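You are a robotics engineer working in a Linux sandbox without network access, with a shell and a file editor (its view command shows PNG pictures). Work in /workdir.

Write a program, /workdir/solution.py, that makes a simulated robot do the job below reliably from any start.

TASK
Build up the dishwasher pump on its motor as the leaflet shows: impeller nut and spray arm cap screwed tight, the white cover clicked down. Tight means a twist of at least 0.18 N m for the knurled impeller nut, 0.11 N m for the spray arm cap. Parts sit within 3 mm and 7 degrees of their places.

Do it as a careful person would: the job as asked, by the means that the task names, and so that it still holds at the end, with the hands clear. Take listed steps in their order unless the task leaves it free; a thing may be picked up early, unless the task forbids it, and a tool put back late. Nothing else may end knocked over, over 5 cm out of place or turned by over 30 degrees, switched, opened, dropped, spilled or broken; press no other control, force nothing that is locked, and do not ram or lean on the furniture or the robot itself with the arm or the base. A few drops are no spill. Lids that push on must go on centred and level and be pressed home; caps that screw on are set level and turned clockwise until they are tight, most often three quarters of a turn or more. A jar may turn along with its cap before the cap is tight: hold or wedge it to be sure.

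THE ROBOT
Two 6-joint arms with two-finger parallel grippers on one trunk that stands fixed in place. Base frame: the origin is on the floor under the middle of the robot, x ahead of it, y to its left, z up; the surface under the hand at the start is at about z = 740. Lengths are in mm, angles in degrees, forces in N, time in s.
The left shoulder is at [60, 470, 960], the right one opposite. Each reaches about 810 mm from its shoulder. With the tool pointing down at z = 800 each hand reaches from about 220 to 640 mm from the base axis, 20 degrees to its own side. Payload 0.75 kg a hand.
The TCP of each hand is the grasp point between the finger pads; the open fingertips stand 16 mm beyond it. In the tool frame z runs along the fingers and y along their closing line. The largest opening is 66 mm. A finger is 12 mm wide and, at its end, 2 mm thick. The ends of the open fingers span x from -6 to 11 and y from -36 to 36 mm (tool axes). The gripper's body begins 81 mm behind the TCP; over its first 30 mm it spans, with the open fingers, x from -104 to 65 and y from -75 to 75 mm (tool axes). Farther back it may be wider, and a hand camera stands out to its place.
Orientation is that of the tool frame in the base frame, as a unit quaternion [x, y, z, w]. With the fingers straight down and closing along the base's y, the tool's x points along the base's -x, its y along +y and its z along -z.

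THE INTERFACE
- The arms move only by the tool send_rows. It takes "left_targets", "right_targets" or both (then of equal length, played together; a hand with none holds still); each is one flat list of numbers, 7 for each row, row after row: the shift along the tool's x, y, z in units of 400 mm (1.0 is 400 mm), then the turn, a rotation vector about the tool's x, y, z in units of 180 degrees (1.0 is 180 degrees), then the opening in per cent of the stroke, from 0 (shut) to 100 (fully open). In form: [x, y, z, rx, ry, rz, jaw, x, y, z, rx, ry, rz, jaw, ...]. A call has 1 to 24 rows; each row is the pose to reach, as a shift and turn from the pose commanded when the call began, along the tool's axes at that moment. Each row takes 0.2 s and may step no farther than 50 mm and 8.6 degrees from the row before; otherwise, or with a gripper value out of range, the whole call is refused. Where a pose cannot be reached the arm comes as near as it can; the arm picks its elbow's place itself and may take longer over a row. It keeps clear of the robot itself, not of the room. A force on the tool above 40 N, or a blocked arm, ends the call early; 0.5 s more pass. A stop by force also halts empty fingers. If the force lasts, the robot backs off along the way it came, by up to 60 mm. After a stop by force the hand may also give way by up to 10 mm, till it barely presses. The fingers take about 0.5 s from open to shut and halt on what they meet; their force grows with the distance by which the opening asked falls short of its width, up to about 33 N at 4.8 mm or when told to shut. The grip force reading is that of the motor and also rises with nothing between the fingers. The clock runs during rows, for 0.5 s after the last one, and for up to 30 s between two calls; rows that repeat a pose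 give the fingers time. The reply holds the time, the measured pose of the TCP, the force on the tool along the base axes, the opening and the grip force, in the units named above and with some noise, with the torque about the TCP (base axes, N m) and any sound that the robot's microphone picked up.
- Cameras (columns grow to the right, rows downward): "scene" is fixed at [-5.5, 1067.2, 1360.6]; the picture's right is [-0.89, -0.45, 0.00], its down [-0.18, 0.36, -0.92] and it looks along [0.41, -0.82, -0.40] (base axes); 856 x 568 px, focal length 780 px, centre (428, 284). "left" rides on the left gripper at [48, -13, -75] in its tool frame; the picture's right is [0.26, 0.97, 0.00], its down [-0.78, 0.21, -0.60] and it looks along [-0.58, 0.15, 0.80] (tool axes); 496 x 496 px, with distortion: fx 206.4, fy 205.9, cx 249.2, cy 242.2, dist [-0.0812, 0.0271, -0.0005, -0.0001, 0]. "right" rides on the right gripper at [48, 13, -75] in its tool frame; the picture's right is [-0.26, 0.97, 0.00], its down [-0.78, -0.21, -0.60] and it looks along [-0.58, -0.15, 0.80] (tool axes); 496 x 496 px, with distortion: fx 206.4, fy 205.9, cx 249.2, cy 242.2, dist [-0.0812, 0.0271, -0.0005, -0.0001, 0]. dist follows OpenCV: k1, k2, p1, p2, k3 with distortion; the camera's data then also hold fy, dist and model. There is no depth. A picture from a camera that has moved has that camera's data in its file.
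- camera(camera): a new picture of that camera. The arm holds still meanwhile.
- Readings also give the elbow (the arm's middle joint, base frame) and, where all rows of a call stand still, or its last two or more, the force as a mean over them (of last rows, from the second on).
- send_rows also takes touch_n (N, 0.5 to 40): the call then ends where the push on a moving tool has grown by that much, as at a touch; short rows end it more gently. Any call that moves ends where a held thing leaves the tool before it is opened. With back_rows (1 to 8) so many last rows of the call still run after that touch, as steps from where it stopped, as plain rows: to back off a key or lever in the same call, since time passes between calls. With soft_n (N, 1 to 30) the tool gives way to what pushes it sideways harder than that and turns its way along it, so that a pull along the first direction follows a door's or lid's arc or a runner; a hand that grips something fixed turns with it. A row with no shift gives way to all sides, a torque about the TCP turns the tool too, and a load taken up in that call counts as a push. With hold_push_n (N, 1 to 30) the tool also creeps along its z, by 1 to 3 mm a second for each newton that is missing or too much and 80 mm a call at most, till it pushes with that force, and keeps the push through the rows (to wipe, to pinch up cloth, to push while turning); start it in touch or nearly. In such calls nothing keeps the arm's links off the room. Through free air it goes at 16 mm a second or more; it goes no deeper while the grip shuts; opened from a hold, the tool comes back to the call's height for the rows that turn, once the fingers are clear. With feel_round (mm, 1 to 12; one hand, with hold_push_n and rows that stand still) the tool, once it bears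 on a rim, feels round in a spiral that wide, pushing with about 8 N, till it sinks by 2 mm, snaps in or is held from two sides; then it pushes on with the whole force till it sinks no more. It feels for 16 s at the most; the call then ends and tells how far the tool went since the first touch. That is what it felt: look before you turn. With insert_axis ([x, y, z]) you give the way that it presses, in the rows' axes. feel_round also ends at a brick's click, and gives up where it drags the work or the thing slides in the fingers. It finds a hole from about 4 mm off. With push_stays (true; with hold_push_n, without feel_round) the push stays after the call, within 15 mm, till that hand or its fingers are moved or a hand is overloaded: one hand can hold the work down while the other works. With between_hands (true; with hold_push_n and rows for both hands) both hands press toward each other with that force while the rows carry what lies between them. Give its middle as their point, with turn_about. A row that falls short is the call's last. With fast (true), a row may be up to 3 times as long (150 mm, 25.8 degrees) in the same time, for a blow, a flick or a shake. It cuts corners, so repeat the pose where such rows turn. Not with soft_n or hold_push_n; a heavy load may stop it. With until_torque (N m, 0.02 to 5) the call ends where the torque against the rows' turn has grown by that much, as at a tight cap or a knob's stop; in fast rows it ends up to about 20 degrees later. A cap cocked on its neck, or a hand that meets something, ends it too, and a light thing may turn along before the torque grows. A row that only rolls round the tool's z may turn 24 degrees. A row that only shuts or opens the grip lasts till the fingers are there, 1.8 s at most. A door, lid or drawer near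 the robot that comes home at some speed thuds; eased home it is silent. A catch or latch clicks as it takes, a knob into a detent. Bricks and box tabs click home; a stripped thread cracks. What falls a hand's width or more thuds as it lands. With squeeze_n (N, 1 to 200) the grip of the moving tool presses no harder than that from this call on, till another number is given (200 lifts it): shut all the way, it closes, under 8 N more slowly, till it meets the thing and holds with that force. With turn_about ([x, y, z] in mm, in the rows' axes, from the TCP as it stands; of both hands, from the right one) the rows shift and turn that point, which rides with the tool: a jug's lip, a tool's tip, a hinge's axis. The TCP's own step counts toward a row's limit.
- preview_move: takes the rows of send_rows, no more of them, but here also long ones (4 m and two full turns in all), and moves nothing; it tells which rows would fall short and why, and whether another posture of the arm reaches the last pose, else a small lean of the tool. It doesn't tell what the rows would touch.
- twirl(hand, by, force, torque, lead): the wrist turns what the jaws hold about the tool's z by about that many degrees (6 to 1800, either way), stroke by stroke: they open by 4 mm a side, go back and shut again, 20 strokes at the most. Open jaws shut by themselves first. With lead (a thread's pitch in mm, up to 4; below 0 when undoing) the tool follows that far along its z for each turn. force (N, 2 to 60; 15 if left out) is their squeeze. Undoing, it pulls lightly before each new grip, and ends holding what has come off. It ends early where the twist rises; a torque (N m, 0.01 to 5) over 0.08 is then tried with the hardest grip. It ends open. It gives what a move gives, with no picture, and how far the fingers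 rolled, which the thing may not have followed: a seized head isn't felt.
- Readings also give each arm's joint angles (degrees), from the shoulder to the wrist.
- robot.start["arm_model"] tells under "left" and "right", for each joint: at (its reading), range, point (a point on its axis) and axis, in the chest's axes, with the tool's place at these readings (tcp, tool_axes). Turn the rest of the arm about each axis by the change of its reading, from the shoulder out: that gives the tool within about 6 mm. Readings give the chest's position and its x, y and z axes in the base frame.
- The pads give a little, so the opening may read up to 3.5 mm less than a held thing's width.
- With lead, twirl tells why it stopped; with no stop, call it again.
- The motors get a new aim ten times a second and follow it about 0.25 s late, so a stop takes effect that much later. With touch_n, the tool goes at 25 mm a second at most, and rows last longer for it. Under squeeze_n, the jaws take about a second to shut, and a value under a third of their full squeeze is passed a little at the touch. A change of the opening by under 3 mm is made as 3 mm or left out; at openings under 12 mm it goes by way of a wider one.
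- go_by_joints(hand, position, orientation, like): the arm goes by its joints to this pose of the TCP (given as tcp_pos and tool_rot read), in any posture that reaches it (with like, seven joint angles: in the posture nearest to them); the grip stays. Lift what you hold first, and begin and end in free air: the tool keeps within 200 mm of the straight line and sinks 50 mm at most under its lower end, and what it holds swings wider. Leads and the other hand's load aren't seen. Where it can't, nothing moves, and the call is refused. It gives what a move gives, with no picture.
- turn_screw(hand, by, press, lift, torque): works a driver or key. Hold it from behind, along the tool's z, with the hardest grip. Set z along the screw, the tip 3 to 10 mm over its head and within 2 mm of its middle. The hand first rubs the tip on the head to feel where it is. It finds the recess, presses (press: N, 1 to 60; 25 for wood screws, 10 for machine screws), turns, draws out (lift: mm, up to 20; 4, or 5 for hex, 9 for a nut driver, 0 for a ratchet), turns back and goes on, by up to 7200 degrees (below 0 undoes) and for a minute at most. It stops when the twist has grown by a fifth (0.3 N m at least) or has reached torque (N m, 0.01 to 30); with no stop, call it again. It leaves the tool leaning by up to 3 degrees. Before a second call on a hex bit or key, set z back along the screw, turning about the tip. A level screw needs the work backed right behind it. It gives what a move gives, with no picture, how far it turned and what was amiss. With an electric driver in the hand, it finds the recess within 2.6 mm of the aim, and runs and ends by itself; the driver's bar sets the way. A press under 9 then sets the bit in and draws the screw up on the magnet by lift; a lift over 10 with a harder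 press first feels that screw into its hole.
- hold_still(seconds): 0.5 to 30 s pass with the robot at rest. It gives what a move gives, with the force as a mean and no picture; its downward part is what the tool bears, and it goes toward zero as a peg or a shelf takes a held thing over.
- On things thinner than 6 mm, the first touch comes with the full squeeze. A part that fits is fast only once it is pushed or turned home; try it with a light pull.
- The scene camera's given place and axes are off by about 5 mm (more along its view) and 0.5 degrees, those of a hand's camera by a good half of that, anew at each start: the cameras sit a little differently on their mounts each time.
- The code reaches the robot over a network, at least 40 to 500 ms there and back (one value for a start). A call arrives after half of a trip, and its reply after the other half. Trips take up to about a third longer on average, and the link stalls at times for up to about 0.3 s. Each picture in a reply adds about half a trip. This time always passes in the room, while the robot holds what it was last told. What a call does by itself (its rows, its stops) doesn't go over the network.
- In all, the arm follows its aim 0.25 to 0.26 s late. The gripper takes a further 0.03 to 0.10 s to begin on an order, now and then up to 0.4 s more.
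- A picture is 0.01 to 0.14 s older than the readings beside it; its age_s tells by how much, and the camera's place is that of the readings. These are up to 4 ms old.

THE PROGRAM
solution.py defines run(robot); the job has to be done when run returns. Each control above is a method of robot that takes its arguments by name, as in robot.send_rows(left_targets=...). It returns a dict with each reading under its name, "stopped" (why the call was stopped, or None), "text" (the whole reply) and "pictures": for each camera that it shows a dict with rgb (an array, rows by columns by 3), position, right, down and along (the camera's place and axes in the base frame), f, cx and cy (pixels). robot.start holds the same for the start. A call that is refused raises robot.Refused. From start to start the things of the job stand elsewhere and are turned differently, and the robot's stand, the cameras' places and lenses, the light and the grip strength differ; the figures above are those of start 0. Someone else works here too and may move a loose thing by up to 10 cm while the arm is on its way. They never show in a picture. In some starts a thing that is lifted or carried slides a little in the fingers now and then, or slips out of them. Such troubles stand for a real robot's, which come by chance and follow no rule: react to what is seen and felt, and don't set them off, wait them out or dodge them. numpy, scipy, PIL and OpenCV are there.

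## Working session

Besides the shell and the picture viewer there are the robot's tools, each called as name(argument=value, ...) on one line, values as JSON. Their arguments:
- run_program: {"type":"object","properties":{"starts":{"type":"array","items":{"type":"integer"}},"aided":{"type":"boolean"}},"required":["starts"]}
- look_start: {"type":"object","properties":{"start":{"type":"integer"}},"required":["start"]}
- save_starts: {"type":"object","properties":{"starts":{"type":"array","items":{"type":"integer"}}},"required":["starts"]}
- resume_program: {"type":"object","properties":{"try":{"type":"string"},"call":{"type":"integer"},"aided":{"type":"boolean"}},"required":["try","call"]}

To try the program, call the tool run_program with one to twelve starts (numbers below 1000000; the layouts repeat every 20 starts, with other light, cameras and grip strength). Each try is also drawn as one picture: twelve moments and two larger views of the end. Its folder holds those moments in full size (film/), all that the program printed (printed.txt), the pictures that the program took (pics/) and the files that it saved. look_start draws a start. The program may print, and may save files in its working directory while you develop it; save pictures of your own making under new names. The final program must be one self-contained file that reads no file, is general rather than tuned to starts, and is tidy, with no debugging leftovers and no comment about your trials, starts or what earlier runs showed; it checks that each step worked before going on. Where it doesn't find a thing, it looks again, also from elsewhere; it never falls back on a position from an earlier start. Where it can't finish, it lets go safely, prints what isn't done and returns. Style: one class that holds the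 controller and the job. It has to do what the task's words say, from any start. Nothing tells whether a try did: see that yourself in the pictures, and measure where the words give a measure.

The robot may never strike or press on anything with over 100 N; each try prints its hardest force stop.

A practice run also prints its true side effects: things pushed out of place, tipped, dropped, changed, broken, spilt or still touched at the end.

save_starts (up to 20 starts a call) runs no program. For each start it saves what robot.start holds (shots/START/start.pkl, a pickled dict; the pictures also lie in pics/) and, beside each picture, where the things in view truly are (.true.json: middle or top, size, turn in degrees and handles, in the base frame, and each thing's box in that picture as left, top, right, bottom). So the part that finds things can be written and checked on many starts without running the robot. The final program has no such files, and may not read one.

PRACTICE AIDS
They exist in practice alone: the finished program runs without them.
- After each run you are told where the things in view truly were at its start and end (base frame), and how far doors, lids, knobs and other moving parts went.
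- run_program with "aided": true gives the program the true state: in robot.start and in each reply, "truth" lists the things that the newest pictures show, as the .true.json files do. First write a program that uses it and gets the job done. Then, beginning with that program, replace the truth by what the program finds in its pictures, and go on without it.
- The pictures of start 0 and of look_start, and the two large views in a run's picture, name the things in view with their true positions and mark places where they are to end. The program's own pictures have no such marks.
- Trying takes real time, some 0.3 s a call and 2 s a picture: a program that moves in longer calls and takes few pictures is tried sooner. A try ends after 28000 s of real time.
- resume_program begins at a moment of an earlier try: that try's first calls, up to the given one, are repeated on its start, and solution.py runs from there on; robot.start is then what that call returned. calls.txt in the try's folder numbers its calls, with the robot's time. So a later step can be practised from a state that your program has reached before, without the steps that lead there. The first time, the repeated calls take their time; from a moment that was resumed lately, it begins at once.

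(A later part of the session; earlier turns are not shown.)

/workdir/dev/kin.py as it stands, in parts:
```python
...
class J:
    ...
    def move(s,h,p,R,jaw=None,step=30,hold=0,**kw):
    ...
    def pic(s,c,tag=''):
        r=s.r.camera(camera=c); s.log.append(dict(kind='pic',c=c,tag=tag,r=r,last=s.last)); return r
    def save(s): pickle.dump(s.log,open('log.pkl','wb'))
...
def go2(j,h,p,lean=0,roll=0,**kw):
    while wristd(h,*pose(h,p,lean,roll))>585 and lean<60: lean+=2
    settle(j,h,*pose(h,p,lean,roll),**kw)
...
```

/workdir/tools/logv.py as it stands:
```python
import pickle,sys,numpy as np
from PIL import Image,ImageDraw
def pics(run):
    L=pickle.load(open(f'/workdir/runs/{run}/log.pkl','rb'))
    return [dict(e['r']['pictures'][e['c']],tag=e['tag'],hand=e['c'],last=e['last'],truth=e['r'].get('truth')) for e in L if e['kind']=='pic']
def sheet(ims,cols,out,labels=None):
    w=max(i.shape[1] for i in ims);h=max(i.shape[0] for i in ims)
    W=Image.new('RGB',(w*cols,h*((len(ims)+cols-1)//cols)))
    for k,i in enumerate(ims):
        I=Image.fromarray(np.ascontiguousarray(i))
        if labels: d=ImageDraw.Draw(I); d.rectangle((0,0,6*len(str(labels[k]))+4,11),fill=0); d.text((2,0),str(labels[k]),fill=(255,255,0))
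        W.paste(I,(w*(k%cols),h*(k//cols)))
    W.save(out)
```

View /workdir/tmp/a.png

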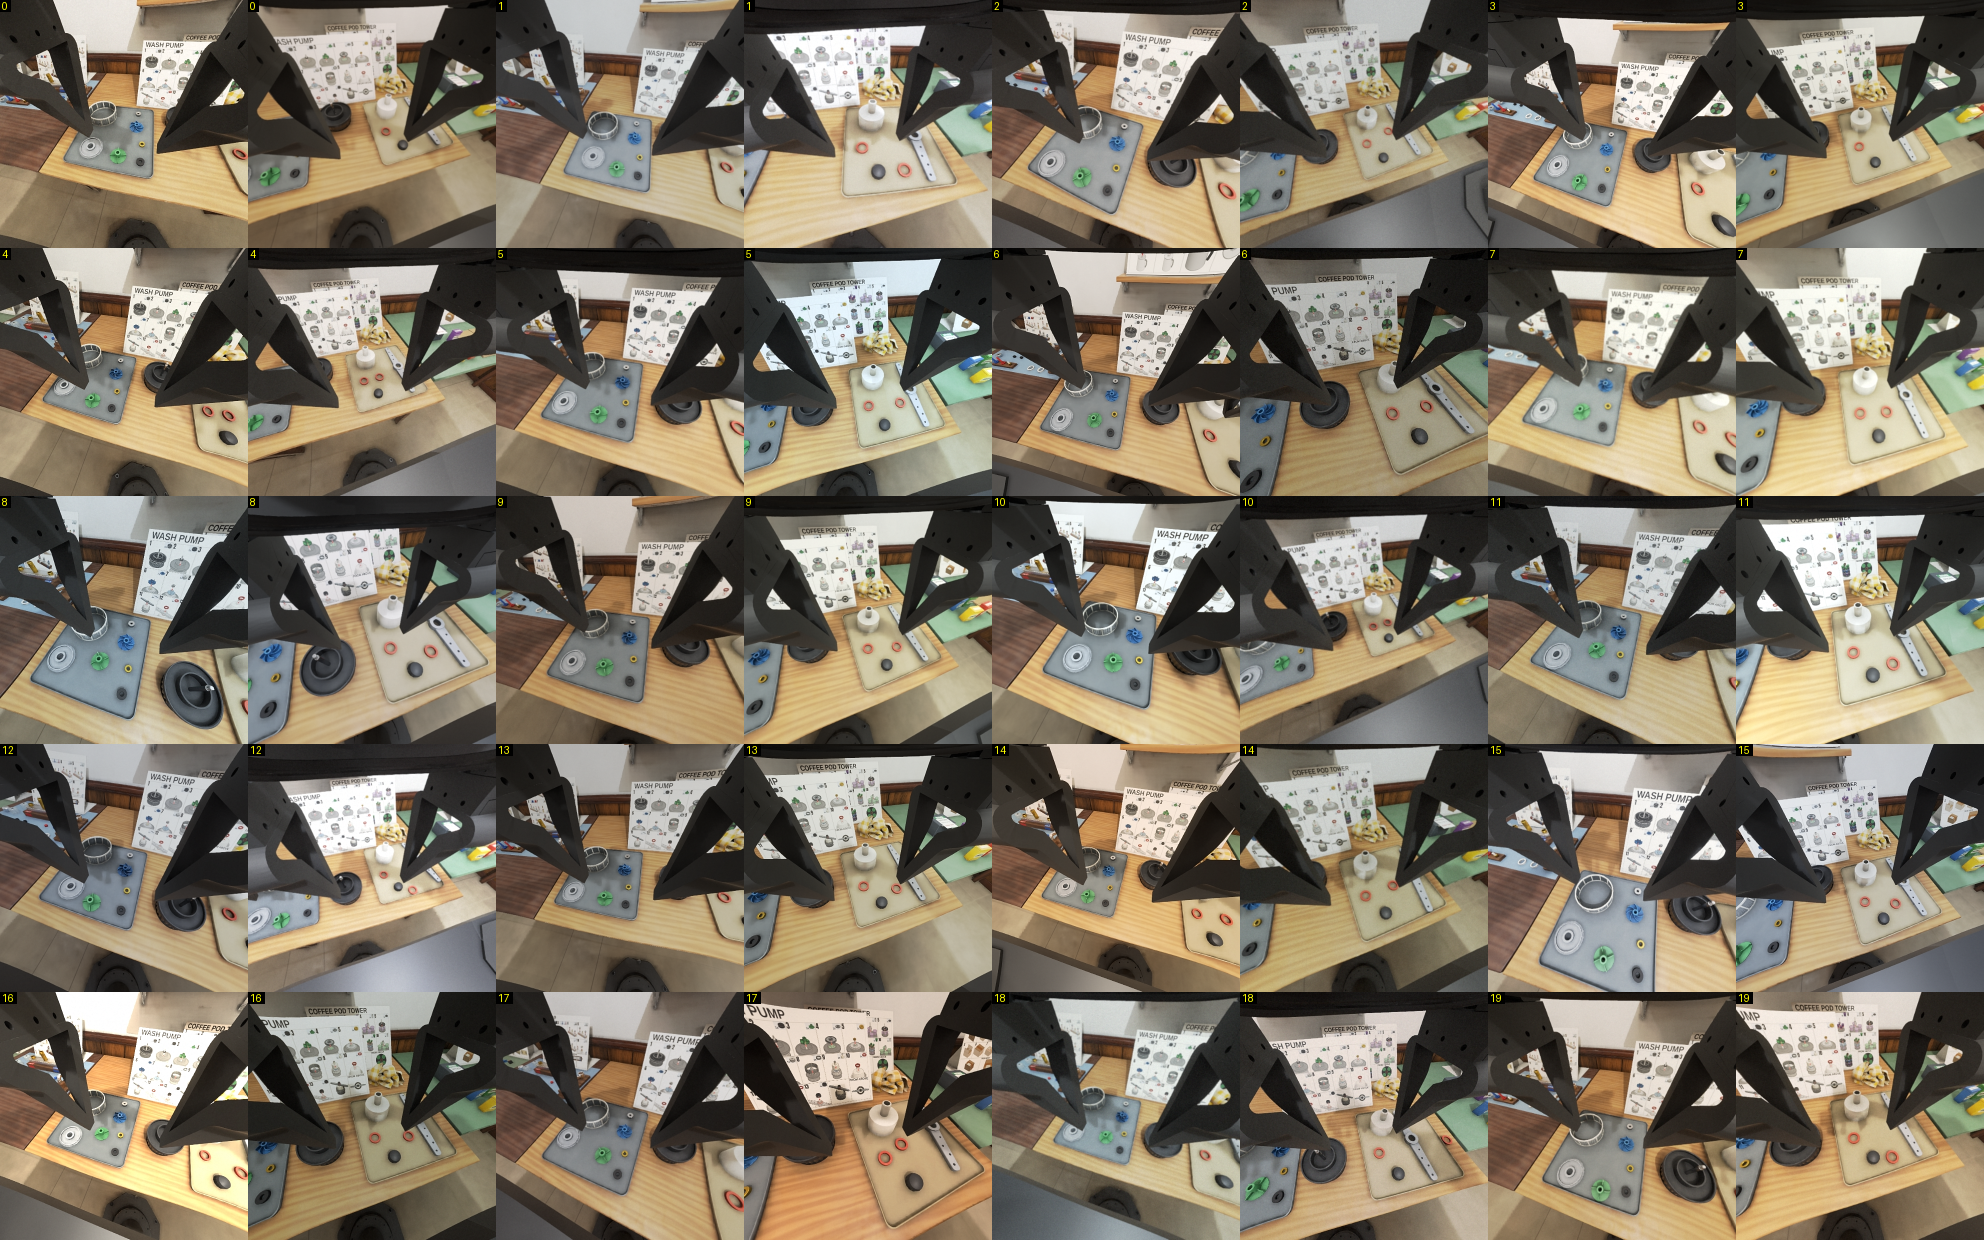

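```bash
cd /workdir; cat > dev/cam.py <<'EOF'
import numpy as np, cv2
def cam_of(p):
    return np.array([p['right'],p['down'],p['along']],float).T, np.array(p['position'],float)
def proj_c(p,X):
    x=X[...,0]/X[...,2]; y=X[...,1]/X[...,2]
    if 'dist' in p:
        k1,k2,p1,p2,_=p['dist']; r2=x*x+y*y; g=1+k1*r2+k2*r2*r2
        x,y=x*g+2*p1*x*y+p2*(r2+2*x*x), y*g+p1*(r2+2*y*y)+2*p2*x*y
    return np.stack([p['f']*x+p['cx'],p.get('fy',p['f'])*y+p['cy']],-1)
def proj(p,X,cam=None):
    R,t=cam or cam_of(p); return proj_c(p,(np.asarray(X,float)-t)@R)
def unproj(p,uv):
    K=np.array([[p['f'],0,p['cx']],[0,p.get('fy',p['f']),p['cy']],[0,0,1]])
    uv=np.asarray(uv,float)
    n=cv2.undistortPointsIter(uv.reshape(-1,1,2),K,np.array(p.get('dist',np.zeros(5)),float),None,None,(3,40,1e-9)).reshape(-1,2)
    return np.c_[n,np.ones(len(n))].reshape(uv.shape[:-1]+(3,))
EOF
python3 - <<'EOF'
import sys; sys.path.insert(0,'tools'); sys.path.insert(0,'dev')
from logv import *; from cam import *
P=pics('006_start8')
T={}
for p in P:
    for t in p['truth']: T.setdefault(t['name'],t)
T['red bearing ring']['centre']=[373,-165,748]
ims=[];lab=[]
for i in [0,1,2,4,5,6,8,9,10,12,13,14,16,17,18,20,21,22,44,45,46,48,49,50]:
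    p=P[i]; t=T[p['tag']]; c=np.array(t['centre']); uv=proj(p,c); d=(c-p['position'])@p['along']
    s=206*t['size'][0]/d*0.85+8
    M=np.array([[-s/160,0,uv[0]+s],[0,-s/160,uv[1]+s]])
    ims.append(cv2.warpAffine(p['rgb'],M,(320,320),flags=cv2.INTER_CUBIC|cv2.WARP_INVERSE_MAP)); lab.append(i)
sheet(ims,6,'tmp/a.png',lab)
EOF
```

```text
(no output)
```

View /workdir/tmp/a.png

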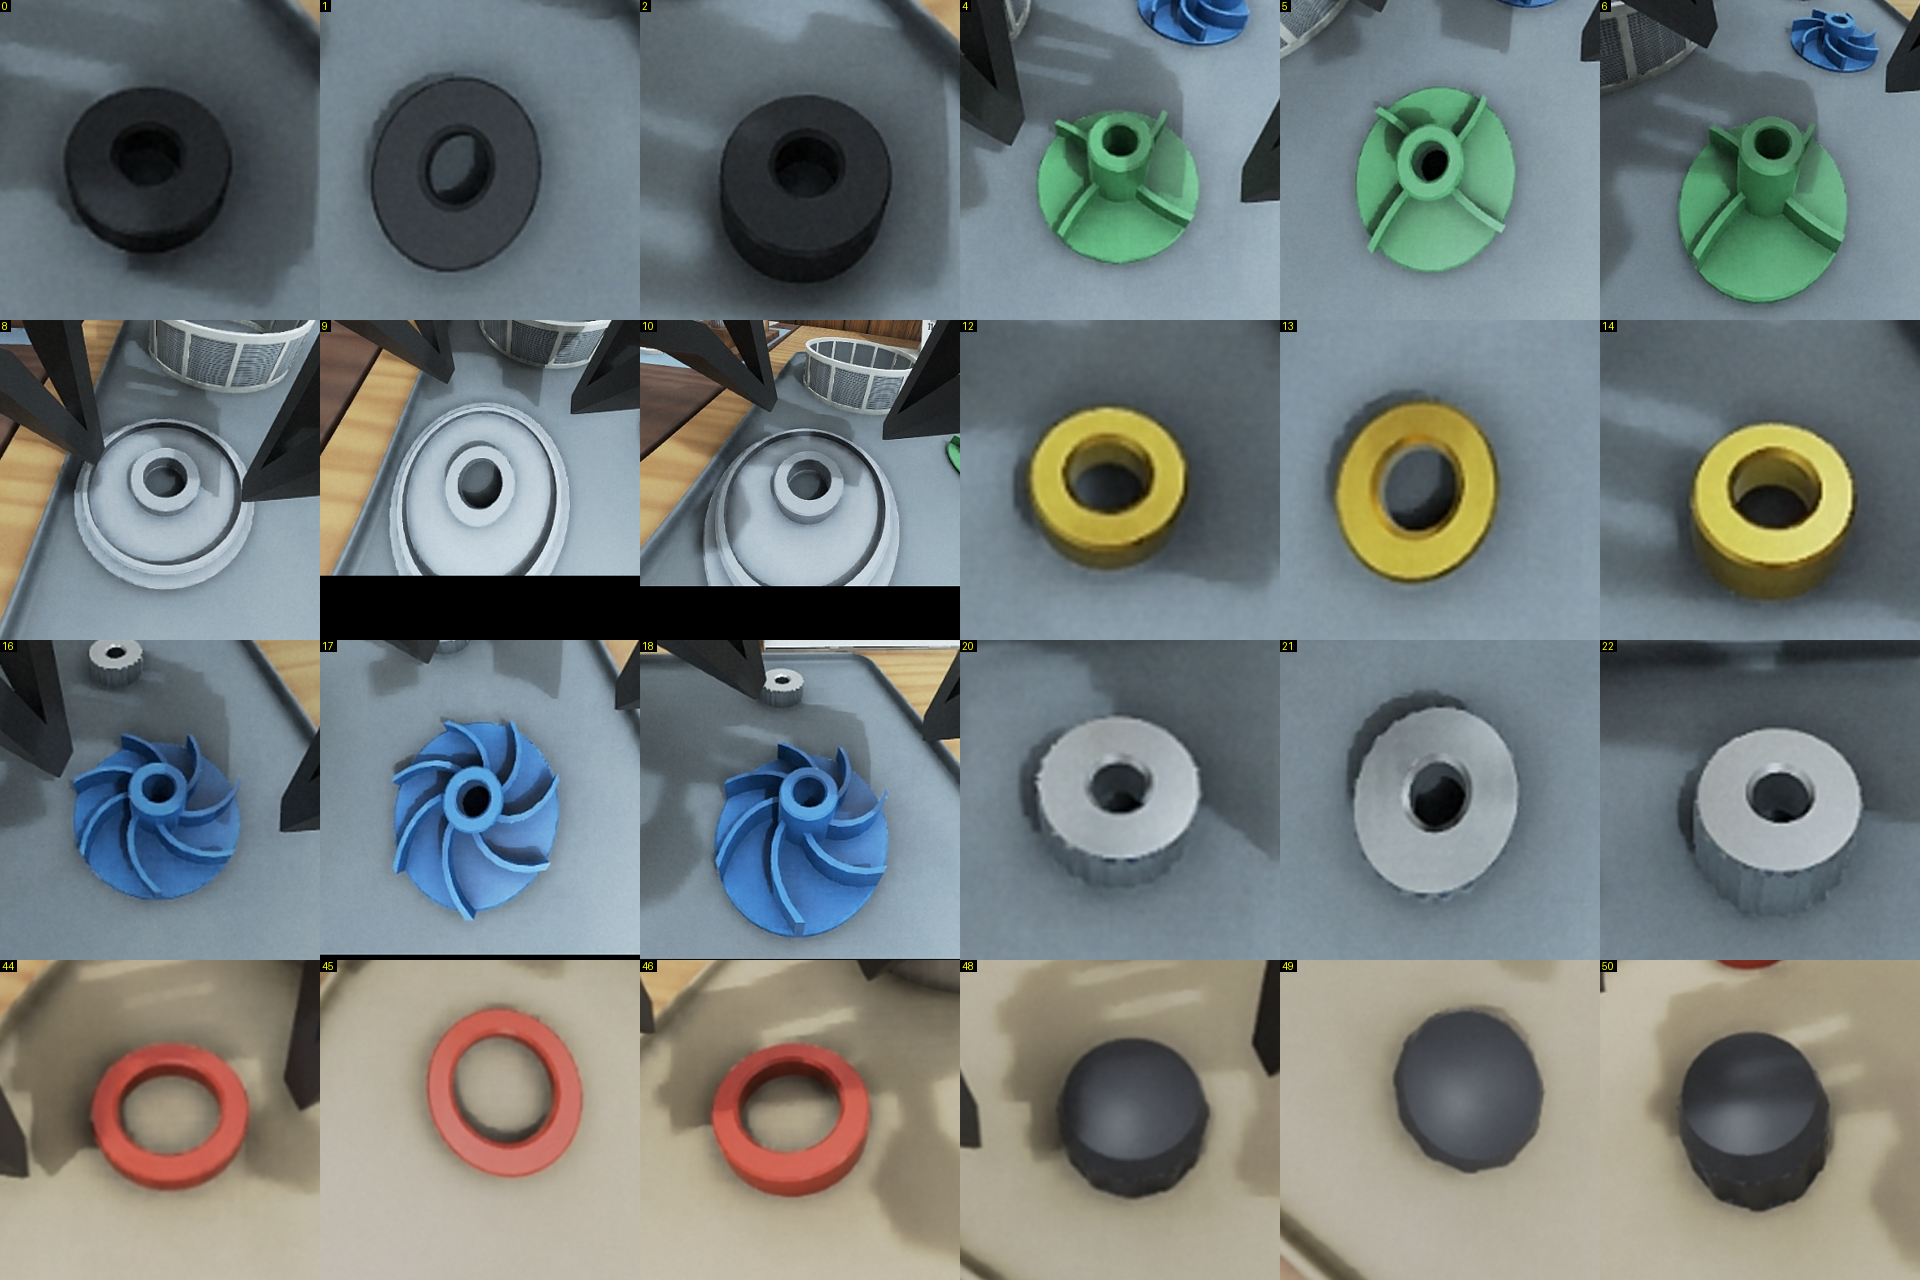

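```bash
cd /workdir; cat > dev/fit.py <<'EOF'
import numpy as np, cv2
from cam import *
from scipy.spatial.transform import Rotation as Rot
from scipy.optimize import least_squares
def hidden(X,eye,tubes,eps=0.25):
    d=eye-X; hid=np.zeros(len(X),bool)
    dz=np.where(np.abs(d[:,2])<1e-6,1e-6,d[:,2]); a=(d[:,:2]**2).sum(1)+1e-12; b=(X[:,:2]*d[:,:2]).sum(1); c=(X[:,:2]**2).sum(1)
    for ri,ro,z0,z1 in tubes:
        t0=(z0+eps-X[:,2])/dz; t1=(z1-eps-X[:,2])/dz
        lo=np.clip(np.minimum(t0,t1),0,1); hi=np.clip(np.maximum(t0,t1),0,1)
        tm=np.clip(-b/a,lo,hi); f=lambda t:np.sqrt(np.maximum(a*t*t+2*b*t+c,0))
        hid|=(hi>lo)&(f(tm)<ro-eps)&(np.maximum(f(lo),f(hi))>(ri+eps if ri>0 else -1))
    return hid
def samples(circles,limbs,tubes,eye,f=206,step=2.5):
    "returns points, tangents, ids, params(theta or z-fraction)"
    X=[];T=[];I=[];A=[]
    for k,(r,z) in enumerate(circles):
        n=int(np.clip(2*np.pi*r*f/np.linalg.norm(eye-[0,0,z])/step,16,200)); a=np.arange(n)*2*np.pi/n
        X.append(np.c_[r*np.cos(a),r*np.sin(a),np.full(n,z)]); T.append(np.c_[-np.sin(a),np.cos(a),0*a]); I+= [k]*n; A.append(a)
    D=np.hypot(eye[0],eye[1]); a0=np.arctan2(eye[1],eye[0])
    for k,(r,z0,z1) in enumerate(limbs):
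        if D<r*1.2: continue
        L=(z1-z0)*f*D/np.linalg.norm(eye-[0,0,(z0+z1)/2])**2; n=int(L/step)
        if n<1: continue
        z=z0+(z1-z0)*(np.arange(n)+.5)/n
        for s in(-1,1):
            a=a0+s*np.arccos(r/D); X.append(np.c_[np.full(n,r*np.cos(a)),np.full(n,r*np.sin(a)),z]); T.append(np.tile([0,0,1.],(n,1))); I+=[len(circles)+k]*n; A.append(np.full(n,a))
    X=np.vstack(X);T=np.vstack(T);I=np.array(I);A=np.concatenate(A)
    v=~hidden(X,eye,tubes)
    return X[v],T[v],I[v],A[v]
def prep(p,s=0.7):
    if 'img' not in p: p['img']=cv2.GaussianBlur(np.log(p['rgb'].astype(np.float32)+40),(0,0),s)
    return p['img']
def normals(p,Xc,Tc):
    uv=proj_c(p,Xc); t=proj_c(p,Xc+Tc*.1)-uv; t/=np.linalg.norm(t,axis=1,keepdims=True)+1e-12
    return uv,np.c_[t[:,1],-t[:,0]]
def profile(p,uv,n,w):
    s=np.arange(-w-1,w+1.01,.5); t=np.c_[-n[:,1],n[:,0]]; out=0
    for o in(-1,0,1):
        g=(uv[:,None]+s[None,:,None]*n[:,None]+o*t[:,None]).astype(np.float32)
        out=out+cv2.remap(prep(p),g[...,0],g[...,1],cv2.INTER_CUBIC,borderMode=cv2.BORDER_REPLICATE)
    d=(out[:,2:]-out[:,:-2])/3
    return s[1:-1],np.sqrt((d*d).mean(-1))
def measure(p,uv,n,w,thr=0.008):
    s,g=profile(p,uv,n,w)
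    pk=np.zeros_like(g); pk[:,1:-1]=np.where((g[:,1:-1]>=g[:,:-2])&(g[:,1:-1]>g[:,2:]),g[:,1:-1],0)
    k=np.clip(np.argmax(np.sqrt(pk)*np.exp(-.5*(s/(w*.7))**2),1),1,len(s)-2); i=np.arange(len(k))
    a,b,c=g[i,k-1],g[i,k],g[i,k+1]; o=s[k]+.5*np.clip(.5*(a-c)/(a-2*b+c-1e-9),-1,1)
    ok=(pk[i,k]>thr)&(uv>3).all(1)&(uv<492).all(1)
    return o,np.where(ok,np.minimum(b/0.04,1),0)
def draw(p,uv,scale,img,col=(255,0,0),org=(0,0)):
    for u in uv: cv2.circle(img,(int(((u[0]-org[0]+.5)*scale-.5)*16),int(((u[1]-org[1]+.5)*scale-.5)*16)),14,col,-1,cv2.LINE_AA,4)
def crop(p,uv,size=400,extra=None):
    lo=uv.min(0);hi=uv.max(0);c=(lo+hi)/2;s=max(hi-lo)/2*1.1+5; k=size/(2*s); org=c-s
    M=np.array([[1/k,0,org[0]-.5+.5/k],[0,1/k,org[1]-.5+.5/k]])
    im=cv2.warpAffine(p['rgb'],M,(size,size),flags=cv2.INTER_CUBIC|cv2.WARP_INVERSE_MAP)
    im=((im/255.)**.7*255).astype(np.uint8)
    draw(p,uv,k,im,(255,0,255),org)
    if extra is not None: draw(p,extra,k,im,(0,255,0),org)
    return im[::-1,::-1]
def coarse(p,m,R,t,rng=20):
    "R,t: body->camera. searches shift & depth"
    best=(-1,)
    img=prep(p); gx=cv2.Sobel(img,-1,1,0)/8; gy=cv2.Sobel(img,-1,0,1)/8
    for k in np.arange(.88,1.13,.02):
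        tt=t*k; X,T,I,A=samples(m['c'],m['l'],m['t'],-R.T@tt); uv,n=normals(p,X@R.T+tt,T@R.T)
        o=np.stack(np.meshgrid(np.arange(-rng,rng+1),np.arange(-rng,rng+1)),-1).reshape(-1,2)
        g=(uv[None]+o[:,None]).astype(np.float32)
        a=cv2.remap(gx,g[...,0],g[...,1],cv2.INTER_LINEAR)*n[None,:,:1]+cv2.remap(gy,g[...,0],g[...,1],cv2.INTER_LINEAR)*n[None,:,1:]
        sc=np.sqrt(np.sqrt((a*a).mean(-1))).mean(1); j=sc.argmax()
        if sc[j]>best[0]:
            c=X.mean(0)@R.T+tt; u=proj_c(p,c)+o[j]; r=unproj(p,u); r=r/np.linalg.norm(r)*np.linalg.norm(c)
            best=(sc[j],tt+r-c)
    return best[1]
def multi(P,poses,make,x0,sig,rot_sig=3.0,sched=(5,4,3,2,2,1.5,1.5)):
    "joint fit of dims x and per picture poses"
    x=np.array(x0,float); x0=x.copy(); R0=[R for R,t in poses]; poses=list(poses)
    for w in sched:
        m=make(x); D=[]
        for p,(R,t) in zip(P,poses):
            X,T,I,A=samples(m['c'],m['l'],m['t'],-R.T@t); uv,n=normals(p,X@R.T+t,T@R.T); o,wt=measure(p,uv,n,w)
            D.append((X,I,A,uv+n*o[:,None],n,wt))
        def res(v,split=False):
            mm=make(v[:len(x)]); out=[]; rr=np.array([c[0] for c in mm['c']]+[l[0] for l in mm['l']]); zz=np.array([c[1] for c in mm['c']]+[np.nan]*len(mm['l']))
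            for k,(X,I,A,um,n,wt) in enumerate(D):
                d=v[len(x)+6*k:][:6]; R=Rot.from_rotvec(d[:3],degrees=True).as_matrix()@poses[k][0]; t=poses[k][1]+d[3:]
                Y=np.c_[rr[I]*np.cos(A),rr[I]*np.sin(A),np.where(np.isnan(zz[I]),X[:,2],zz[I])]
                e=((proj_c(P[k],Y@R.T+t)-um)*n).sum(1)*np.sqrt(wt)/.3
                out.append(np.sign(e)*np.sqrt(np.log1p((e/(w*.7))**2))*(w*.7))
                out.append(Rot.from_matrix(R@R0[k].T).as_rotvec(degrees=True)/rot_sig*3)
            out.append((v[:len(x)]-x0)/sig*3)
            return np.concatenate(out)
        r=least_squares(res,np.r_[x,np.zeros(6*len(P))],max_nfev=8,diff_step=None)
        v=r.x; poses=[(Rot.from_rotvec(v[len(x)+6*k:][:3],degrees=True).as_matrix()@R,t+v[len(x)+6*k+3:][:3]) for k,(R,t) in enumerate(poses)]; x=v[:len(x)]
    return x,poses,np.sqrt((r.fun**2).mean())*.3
EOF
cat > dev/m_motor.py <<'EOF'
import sys; sys.path.insert(0,'/workdir/tools'); sys.path.insert(0,'/workdir/dev')
from logv import *; from fit import *
np.set_printoptions(precision=2,suppress=True,linewidth=170)
P=pics('006_start8')
def make(x):
    zr,ri,zf,co,ci,zc,rs,zs,rt,zb,rb,zi=x
    return dict(c=[(70,zr),(ri,zr),(co,zc),(ci,zc),(rt,123),(co,zf),(70,zb),(rb,0),(ci,zi),(ri,zf)],l=[(rs,zi+5,zs),(co,zf,zc),(rt,zs,122)],
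      t=[(0,rb,0,zb),(0,70,zb,zf),(ri,70,zf,zr),(ci,co,zf,zc),(0,rs,zf,zs),(0,rt,zs,123)])
x0=[54,66,48,37,33,70,5,108,4,40,56,48]
idx=[28,30,31,32,33,34,35,36,37,38]
Q=[P[i] for i in idx]; poses=[]
for p in Q:
    R,c=cam_of(p); t=R.T@(np.array([372,11,740])-c); poses.append((R.T,coarse(p,make(x0),R.T,t,25)))
x,poses,rms=multi(Q,poses,make,x0,np.array([3,2,3,2,2,5,1,3,1,5,5,3]),sched=(8,6,5,4,3,2,2,1.5))
print(x,rms); m=make(x); ims=[]
for p,(R,t) in zip(Q,poses):
    X,T,I,A=samples(m['c'],m['l'],m['t'],-R.T@t,step=5); ims.append(crop(p,proj_c(p,X@R.T+t),480))
    Rc,c=cam_of(p); print(Rc@t+c, Rc@R[:,2]*57.3)
sheet(ims[1:9],4,'/workdir/tmp/a.png',idx[1:9])
EOF
time python3 dev/m_motor.py
```

```text
[ 53.2   68.92  45.74  37.68  34.33  69.42   4.86 108.     4.02  41.97  61.78  46.89] 0.33022682445655366
[373.23  21.68 737.34] [ 0.72 -3.23 57.2 ]
[372.23  19.1  737.02] [ 0.75 -2.53 57.24]
[373.42  16.16 736.87] [-1.62 -0.68 57.28]
[370.22  16.32 736.98] [ 0.7  -2.05 57.26]
[365.59  16.95 738.47] [ 1.34 -2.29 57.23]
[365.68  13.3  734.92] [ 0.93 -2.3  57.25]
[374.53  18.84 736.14] [-0.09 -2.55 57.24]
[390.52   5.   731.31] [-2.2   3.91 57.12]
[389.08  10.22 727.95] [-3.62  2.45 57.14]
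[379.18  10.72 734.48] [-1.7   4.51 57.09]
real	0m26.385s
user	0m36.655s
sys	0m1.448s
```

View /workdir/tmp/a.png

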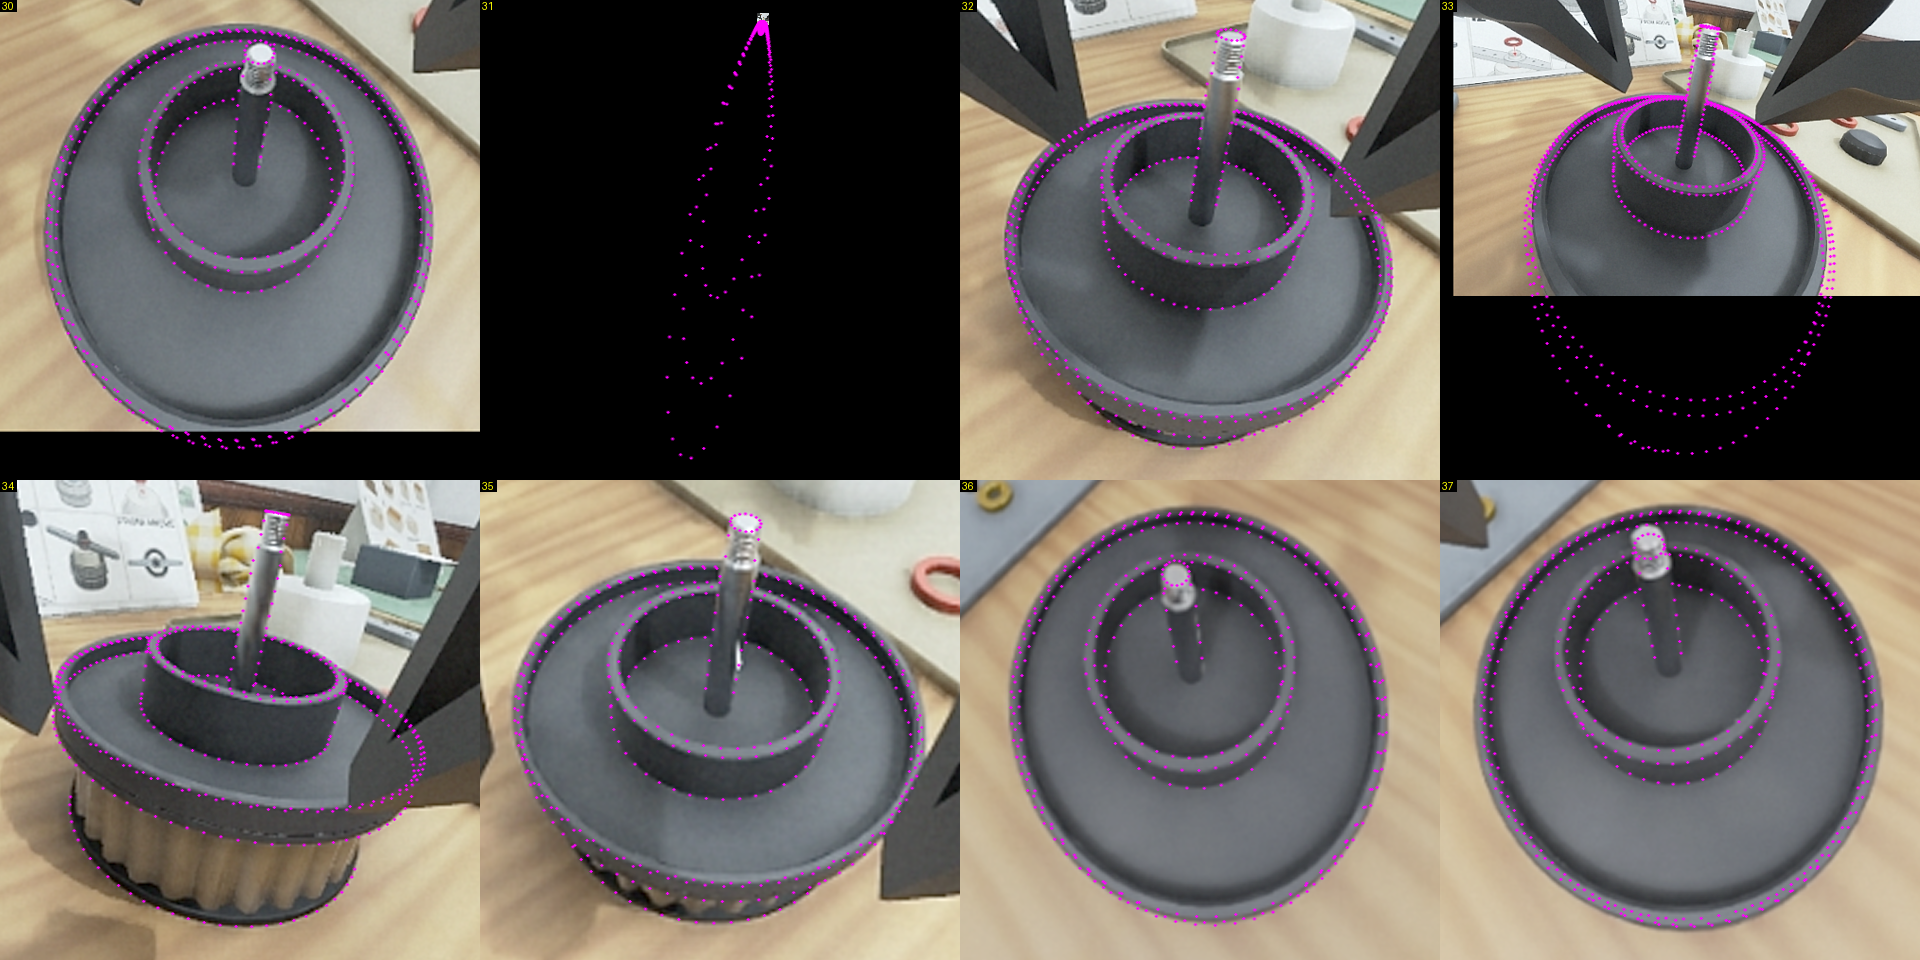

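```bash
cd /workdir; cat > dev/m_motor.py <<'EOF'
import sys; sys.path.insert(0,'/workdir/tools'); sys.path.insert(0,'/workdir/dev')
from logv import *; from fit import *
np.set_printoptions(precision=2,suppress=True,linewidth=170)
P=pics('006_start8')
def make(x):
    zr,ri,zf,co,ci,zc,rs,zs,rt,zb,rb,zi=x
    return dict(c=[(70,zr),(ri,zr),(co,zc),(ci,zc),(rt,123),(co,zf),(70,zb),(rb,0),(ci,zi)],l=[(rs,zi+5,zs),(co,zf,zc),(rt,zs,122)],
      t=[(0,rb,0,zb),(0,70,zb,zf),(ri,70,zf,zr),(ci,co,zf,zc),(0,rs,zf,zs),(0,rt,zs,123)])
x0=[53,67,46,38,34.5,70,5,111,4,39,60,46]
idx=[28,30,32,33,34,35]
Q=[P[i] for i in idx]; poses=[]
for p in Q:
    R,c=cam_of(p); t=R.T@(np.array([372,11,740])-c); R0=R.T@Rot.from_rotvec([2.4,.8,0],degrees=True).as_matrix(); poses.append((R0,coarse(p,make(x0),R0,t,25)))
x,poses,rms=multi(Q,poses,make,x0,np.array([3,.1,3,2,2,5,1,3,1,5,5,3]),sched=(4,3,3,2,2))
x,poses,rms=multi(Q,poses,make,x,np.array([3,1,3,2,2,5,1,3,1,5,5,3]),sched=(2,2,1.5,1.5,1.5))
print(x,rms); m=make(x); ims=[]
for p,(R,t) in zip(Q,poses):
    X,T,I,A=samples(m['c'],m['l'],m['t'],-R.T@t,step=6); uv=proj_c(p,X@R.T+t); ims.append(crop(p,uv[(uv>0).all(1)&(uv<496).all(1)],700))
    Rc,c=cam_of(p); print(Rc@t+c, Rc@R[:,2]*57.3)
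sheet(ims[1:5],2,'/workdir/tmp/a.png',idx[1:5])
EOF
time python3 dev/m_motor.py
```

```text
[ 56.04  66.91  46.8   37.62  34.25  70.75   4.81 111.     3.8   39.02  61.6   47.01] 0.289182244446933
[374.02  20.79 736.98] [-0.11 -2.36 57.25]
[373.    18.91 737.35] [-0.1  -2.18 57.26]
[371.05  16.48 736.11] [-0.09 -2.01 57.27]
[364.33  19.91 740.83] [ 1.23 -3.12 57.2 ]
[366.46  12.12 733.44] [ 0.57 -1.86 57.27]
[374.58  19.   736.39] [-0.57 -2.28 57.25]
real	0m12.159s
user	0m16.335s
sys	0m0.746s
```

View /workdir/tmp/a.png

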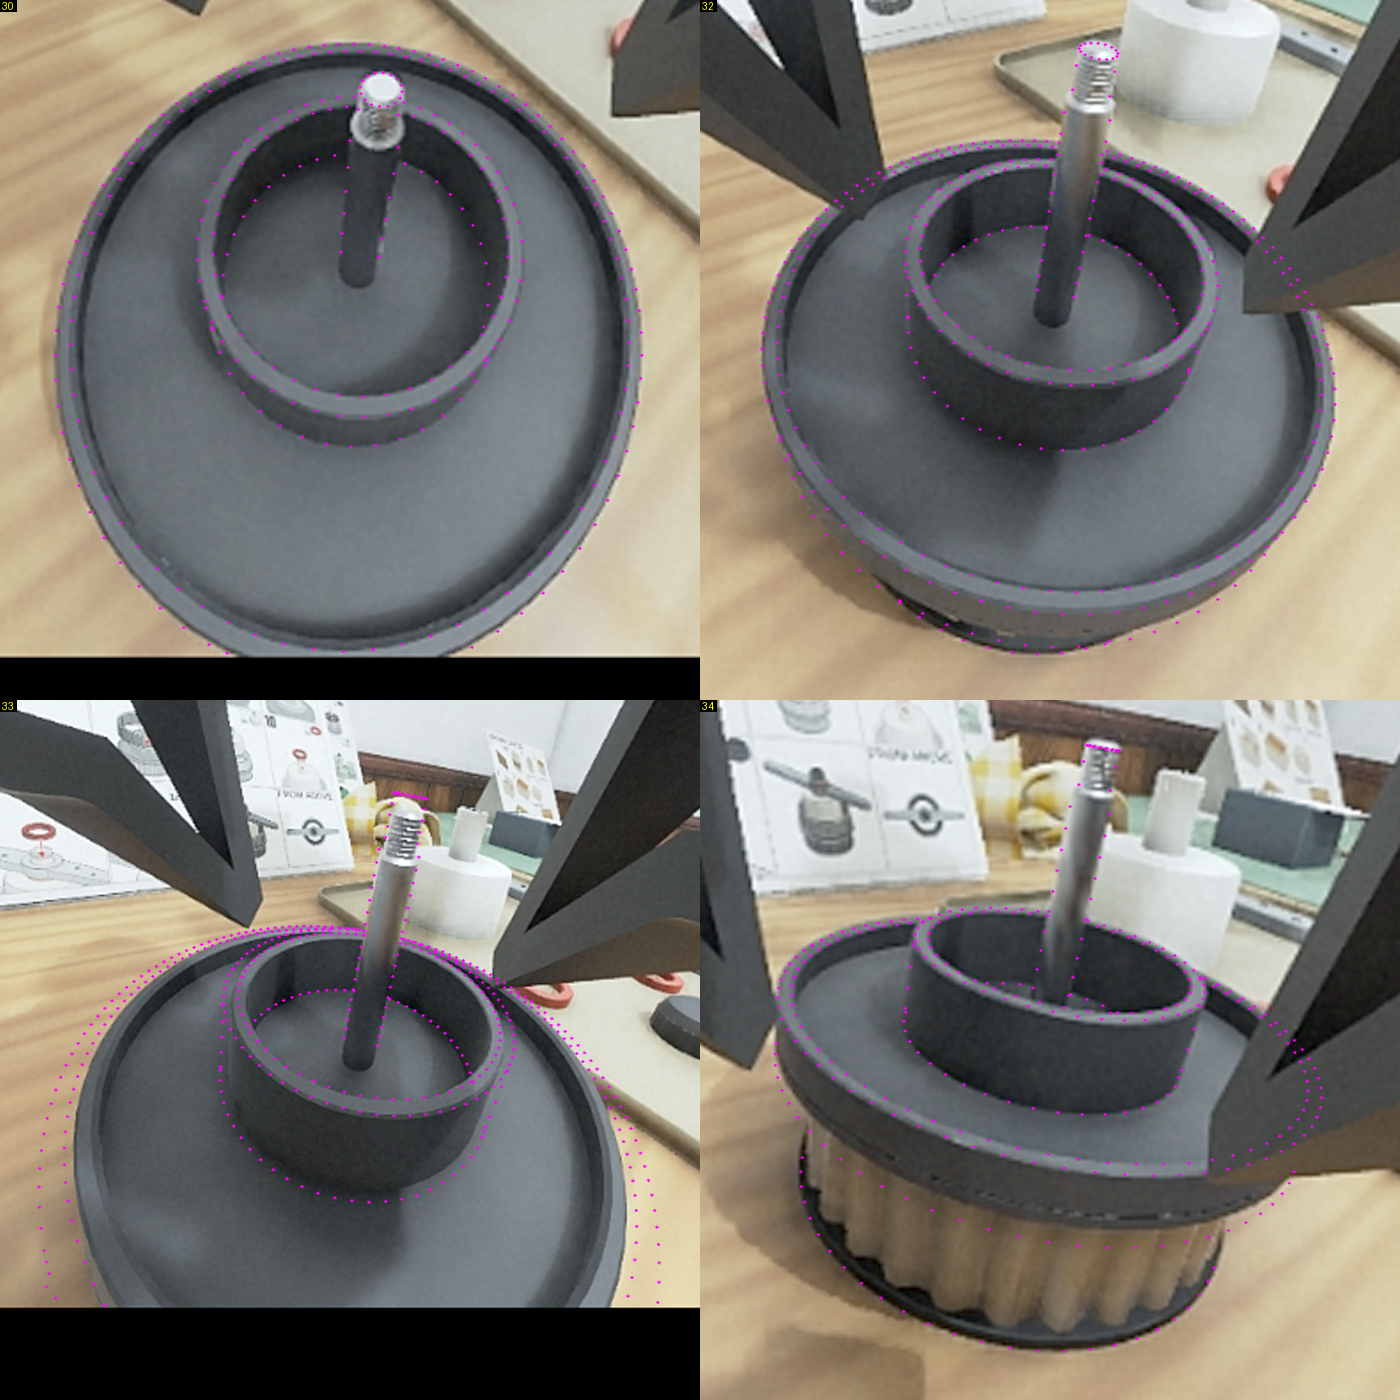

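```bash
cd /workdir; cat > solution.py <<'EOF'
import sys; sys.path.insert(0,'/workdir/dev')
from kin import *
def run(robot):
    j=J(robot); j.verbose=False
    for h,s in (('left',1),('right',-1)):
        go2(j,h,[330,s*400,1150],55,n=0)
        for jaw in (100,66,33,0):
            j.move(h,*j.cmd[h],jaw=jaw,hold=3); j.pic(h,jaw); print(j.last[h+'_finger_gap'],j.last[h+'_grasp_force'])
    j.save()
EOF
```

```text
(no output)
```

run_program(starts=[8,10,16])

```text
start 8: the program ran to its end; ended at 21 s after 18 calls; force stops 0; side effects: none; picture: runs/007_start8/film.png
truly, at the start (base frame, mm): dishwasher pump motor middle [372.0, 11.0, 801.0], turned -97.0 degrees; shaft seal middle [321.0, 179.0, 748.0], turned -92.0 degrees; green drain impeller middle [391.0, 270.0, 758.0], turned -63.0 degrees; pump plate middle [366.0, 398.0, 750.0], turned -50.0 degrees; brass washer middle [391.0, 177.0, 748.0], turned -92.0 degrees; blue wash impeller middle [476.0, 205.0, 754.0], turned -92.0 degrees; mesh filter middle [510.0, 354.0, 766.0], turned -92.0 degrees; red bearing ring middle [373.0, -165.0, 748.0], turned -91.0 degrees; red bearing ring middle [322.0, -278.0, 748.0], turned 25.0 degrees; spray arm middle [399.0, -351.0, 753.0], turned -1.0 degrees; knurled impeller nut middle [556.0, 203.0, 750.0], turned -92.0 degrees; pump cover middle [482.0, -208.0, 795.0], turned -91.0 degrees; spray arm cap middle [292.0, -204.0, 757.0], turned -91.0 degrees; spray arm tray middle [401.0, -266.0, 746.0], turned -91.0 degrees; wide pump tray middle [439.0, 291.0, 746.0], turned -92.0 degrees; pump leaflet middle [720.0, -2.0, 873.0], turned -90.0 degrees
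truly, at the end (base frame, mm): dishwasher pump motor middle [372.0, 11.0, 801.0], turned -97.0 degrees; shaft seal middle [321.0, 179.0, 748.0], turned -92.0 degrees; green drain impeller middle [391.0, 270.0, 758.0], turned -63.0 degrees; pump plate middle [366.0, 398.0, 750.0], turned -50.0 degrees; brass washer middle [391.0, 177.0, 748.0], turned -92.0 degrees; blue wash impeller middle [476.0, 205.0, 754.0], turned -92.0 degrees; mesh filter middle [510.0, 354.0, 766.0], turned -92.0 degrees; red bearing ring middle [373.0, -165.0, 748.0], turned -91.0 degrees; red bearing ring middle [322.0, -278.0, 748.0], turned 25.0 degrees; spray arm middle [399.0, -351.0, 753.0], turned -1.0 degrees; knurled impeller nut middle [556.0, 203.0, 750.0], turned -92.0 degrees; pump cover middle [482.0, -208.0, 795.0], turned -91.0 degrees; spray arm cap middle [292.0, -204.0, 757.0], turned -91.0 degrees; wide pump tray middle [439.0, 291.0, 746.0], turned -92.0 degrees; spray arm tray middle [401.0, -266.0, 746.0], turned -91.0 degrees
65.9 0.1
44.0 0.2
22.1 0.1
0.0 24.7
65.9 0.1
44.0 0.1
22.1 0.0
0.0 24.1

start 10: the program ran to its end; ended at 22 s after 18 calls; force stops 0; side effects: none; picture: runs/007_start10/film.png
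truly, at the start (base frame, mm): dishwasher pump motor middle [508.0, -41.0, 801.0], turned -15.0 degrees; shaft seal middle [377.0, 110.0, 748.0], turned -90.0 degrees; green drain impeller middle [420.0, 186.0, 758.0], turned -81.0 degrees; pump plate middle [401.0, 300.0, 750.0], turned -90.0 degrees; brass washer middle [447.0, 110.0, 748.0], turned -90.0 degrees; blue wash impeller middle [532.0, 141.0, 754.0], turned -90.0 degrees; mesh filter middle [558.0, 279.0, 766.0], turned 86.0 degrees; red bearing ring middle [457.0, -220.0, 748.0], turned -91.0 degrees; red bearing ring middle [456.0, -295.0, 748.0], turned -91.0 degrees; spray arm middle [484.0, -405.0, 753.0], turned -1.0 degrees; knurled impeller nut middle [612.0, 141.0, 750.0], turned -90.0 degrees; pump cover middle [566.0, -262.0, 795.0], turned -91.0 degrees; spray arm cap middle [377.0, -258.0, 757.0], turned -91.0 degrees; wide pump tray middle [491.0, 225.0, 746.0], turned -90.0 degrees
truly, at the end (base frame, mm): dishwasher pump motor middle [508.0, -41.0, 801.0], turned -15.0 degrees; shaft seal middle [377.0, 110.0, 748.0], turned -90.0 degrees; green drain impeller middle [420.0, 186.0, 758.0], turned -81.0 degrees; pump plate middle [401.0, 300.0, 750.0], turned -90.0 degrees; brass washer middle [447.0, 110.0, 748.0], turned -90.0 degrees; blue wash impeller middle [532.0, 141.0, 754.0], turned -90.0 degrees; mesh filter middle [558.0, 279.0, 766.0], turned 86.0 degrees; red bearing ring middle [457.0, -220.0, 748.0], turned -91.0 degrees; red bearing ring middle [456.0, -295.0, 748.0], turned -91.0 degrees; spray arm middle [484.0, -405.0, 753.0], turned -1.0 degrees; knurled impeller nut middle [612.0, 141.0, 750.0], turned -90.0 degrees; pump cover middle [566.0, -262.0, 795.0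], turned -91.0 degrees; spray arm cap middle [377.0, -258.0, 757.0], turned -91.0 degrees
66.0 0.0
44.0 0.1
22.0 0.0
0.0 25.7
66.0 0.0
44.0 0.1
22.0 0.1
0.0 26.1

start 16: the program ran to its end; ended at 23 s after 18 calls; force stops 0; side effects: none; picture: runs/007_start16/film.png
truly, at the start (base frame, mm): dishwasher pump motor middle [459.0, 42.0, 801.0], turned 72.0 degrees; shaft seal middle [360.0, 207.0, 748.0], turned -90.0 degrees; green drain impeller middle [416.0, 283.0, 758.0], turned 28.0 degrees; pump plate middle [368.0, 400.0, 750.0], turned 180.0 degrees; brass washer middle [430.0, 207.0, 748.0], turned -90.0 degrees; blue wash impeller middle [515.0, 237.0, 754.0], turned -90.0 degrees; mesh filter middle [545.0, 387.0, 766.0], turned -90.0 degrees; red bearing ring middle [442.0, -130.0, 748.0], turned -91.0 degrees; red bearing ring middle [414.0, -249.0, 748.0], turned -75.0 degrees; spray arm middle [469.0, -315.0, 753.0], turned -1.0 degrees; knurled impeller nut middle [595.0, 237.0, 750.0], turned -90.0 degrees; pump cover middle [551.0, -171.0, 795.0], turned -91.0 degrees; spray arm cap middle [361.0, -168.0, 757.0], turned -91.0 degrees; spray arm tray middle [470.0, -230.0, 746.0], turned -91.0 degrees; wide pump tray middle [475.0, 322.0, 746.0], turned -90.0 degrees
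truly, at the end (base frame, mm): dishwasher pump motor middle [459.0, 42.0, 801.0], turned 72.0 degrees; shaft seal middle [360.0, 207.0, 748.0], turned -90.0 degrees; green drain impeller middle [416.0, 283.0, 758.0], turned 28.0 degrees; pump plate middle [368.0, 400.0, 750.0], turned 180.0 degrees; brass washer middle [430.0, 207.0, 748.0], turned -90.0 degrees; blue wash impeller middle [515.0, 237.0, 754.0], turned -90.0 degrees; mesh filter middle [545.0, 387.0, 766.0], turned -90.0 degrees; red bearing ring middle [442.0, -130.0, 748.0], turned -91.0 degrees; red bearing ring middle [414.0, -249.0, 748.0], turned -75.0 degrees; spray arm middle [469.0, -315.0, 753.0], turned -1.0 degrees; knurled impeller nut middle [595.0, 237.0, 750.0], turned -90.0 degrees; pump cover middle [551.0, -171.0, 795.0], turned -91.0 degrees; spray arm cap middle [361.0, -168.0, 757.0], turned -91.0 degrees
66.0 0.0
44.0 0.1
22.0 0.1
0.0 25.9
66.0 0.0
44.0 0.1
22.0 0.1
0.0 26.0
```

```bash
cd /workdir; python3 - <<'EOF'
import sys; sys.path.insert(0,'tools'); sys.path.insert(0,'dev')
from logv import *; from cam import *
P=pics('007_start8')
g=lambda a:((a/255.)**.55*255).astype(np.uint8)
ims=[]
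for i in (0,2,3):
    im=cv2.resize(g(P[i]['rgb'][150:470,90:430]),None,fx=2,fy=2,interpolation=cv2.INTER_CUBIC)
    for x in range(100,430,20): cv2.line(im,((x-90)*2,0),((x-90)*2,6),(255,0,0)); cv2.putText(im,str(x),((x-90)*2-12,18),0,.35,(255,0,0))
    for y in range(160,470,20): cv2.line(im,(0,(y-150)*2),(6,(y-150)*2),(255,0,0)); cv2.putText(im,str(y),(8,(y-150)*2+4),0,.35,(255,0,0))
    ims.append(im)
sheet(ims,3,'tmp/a.png')
EOF
```

```text
(no output)
```

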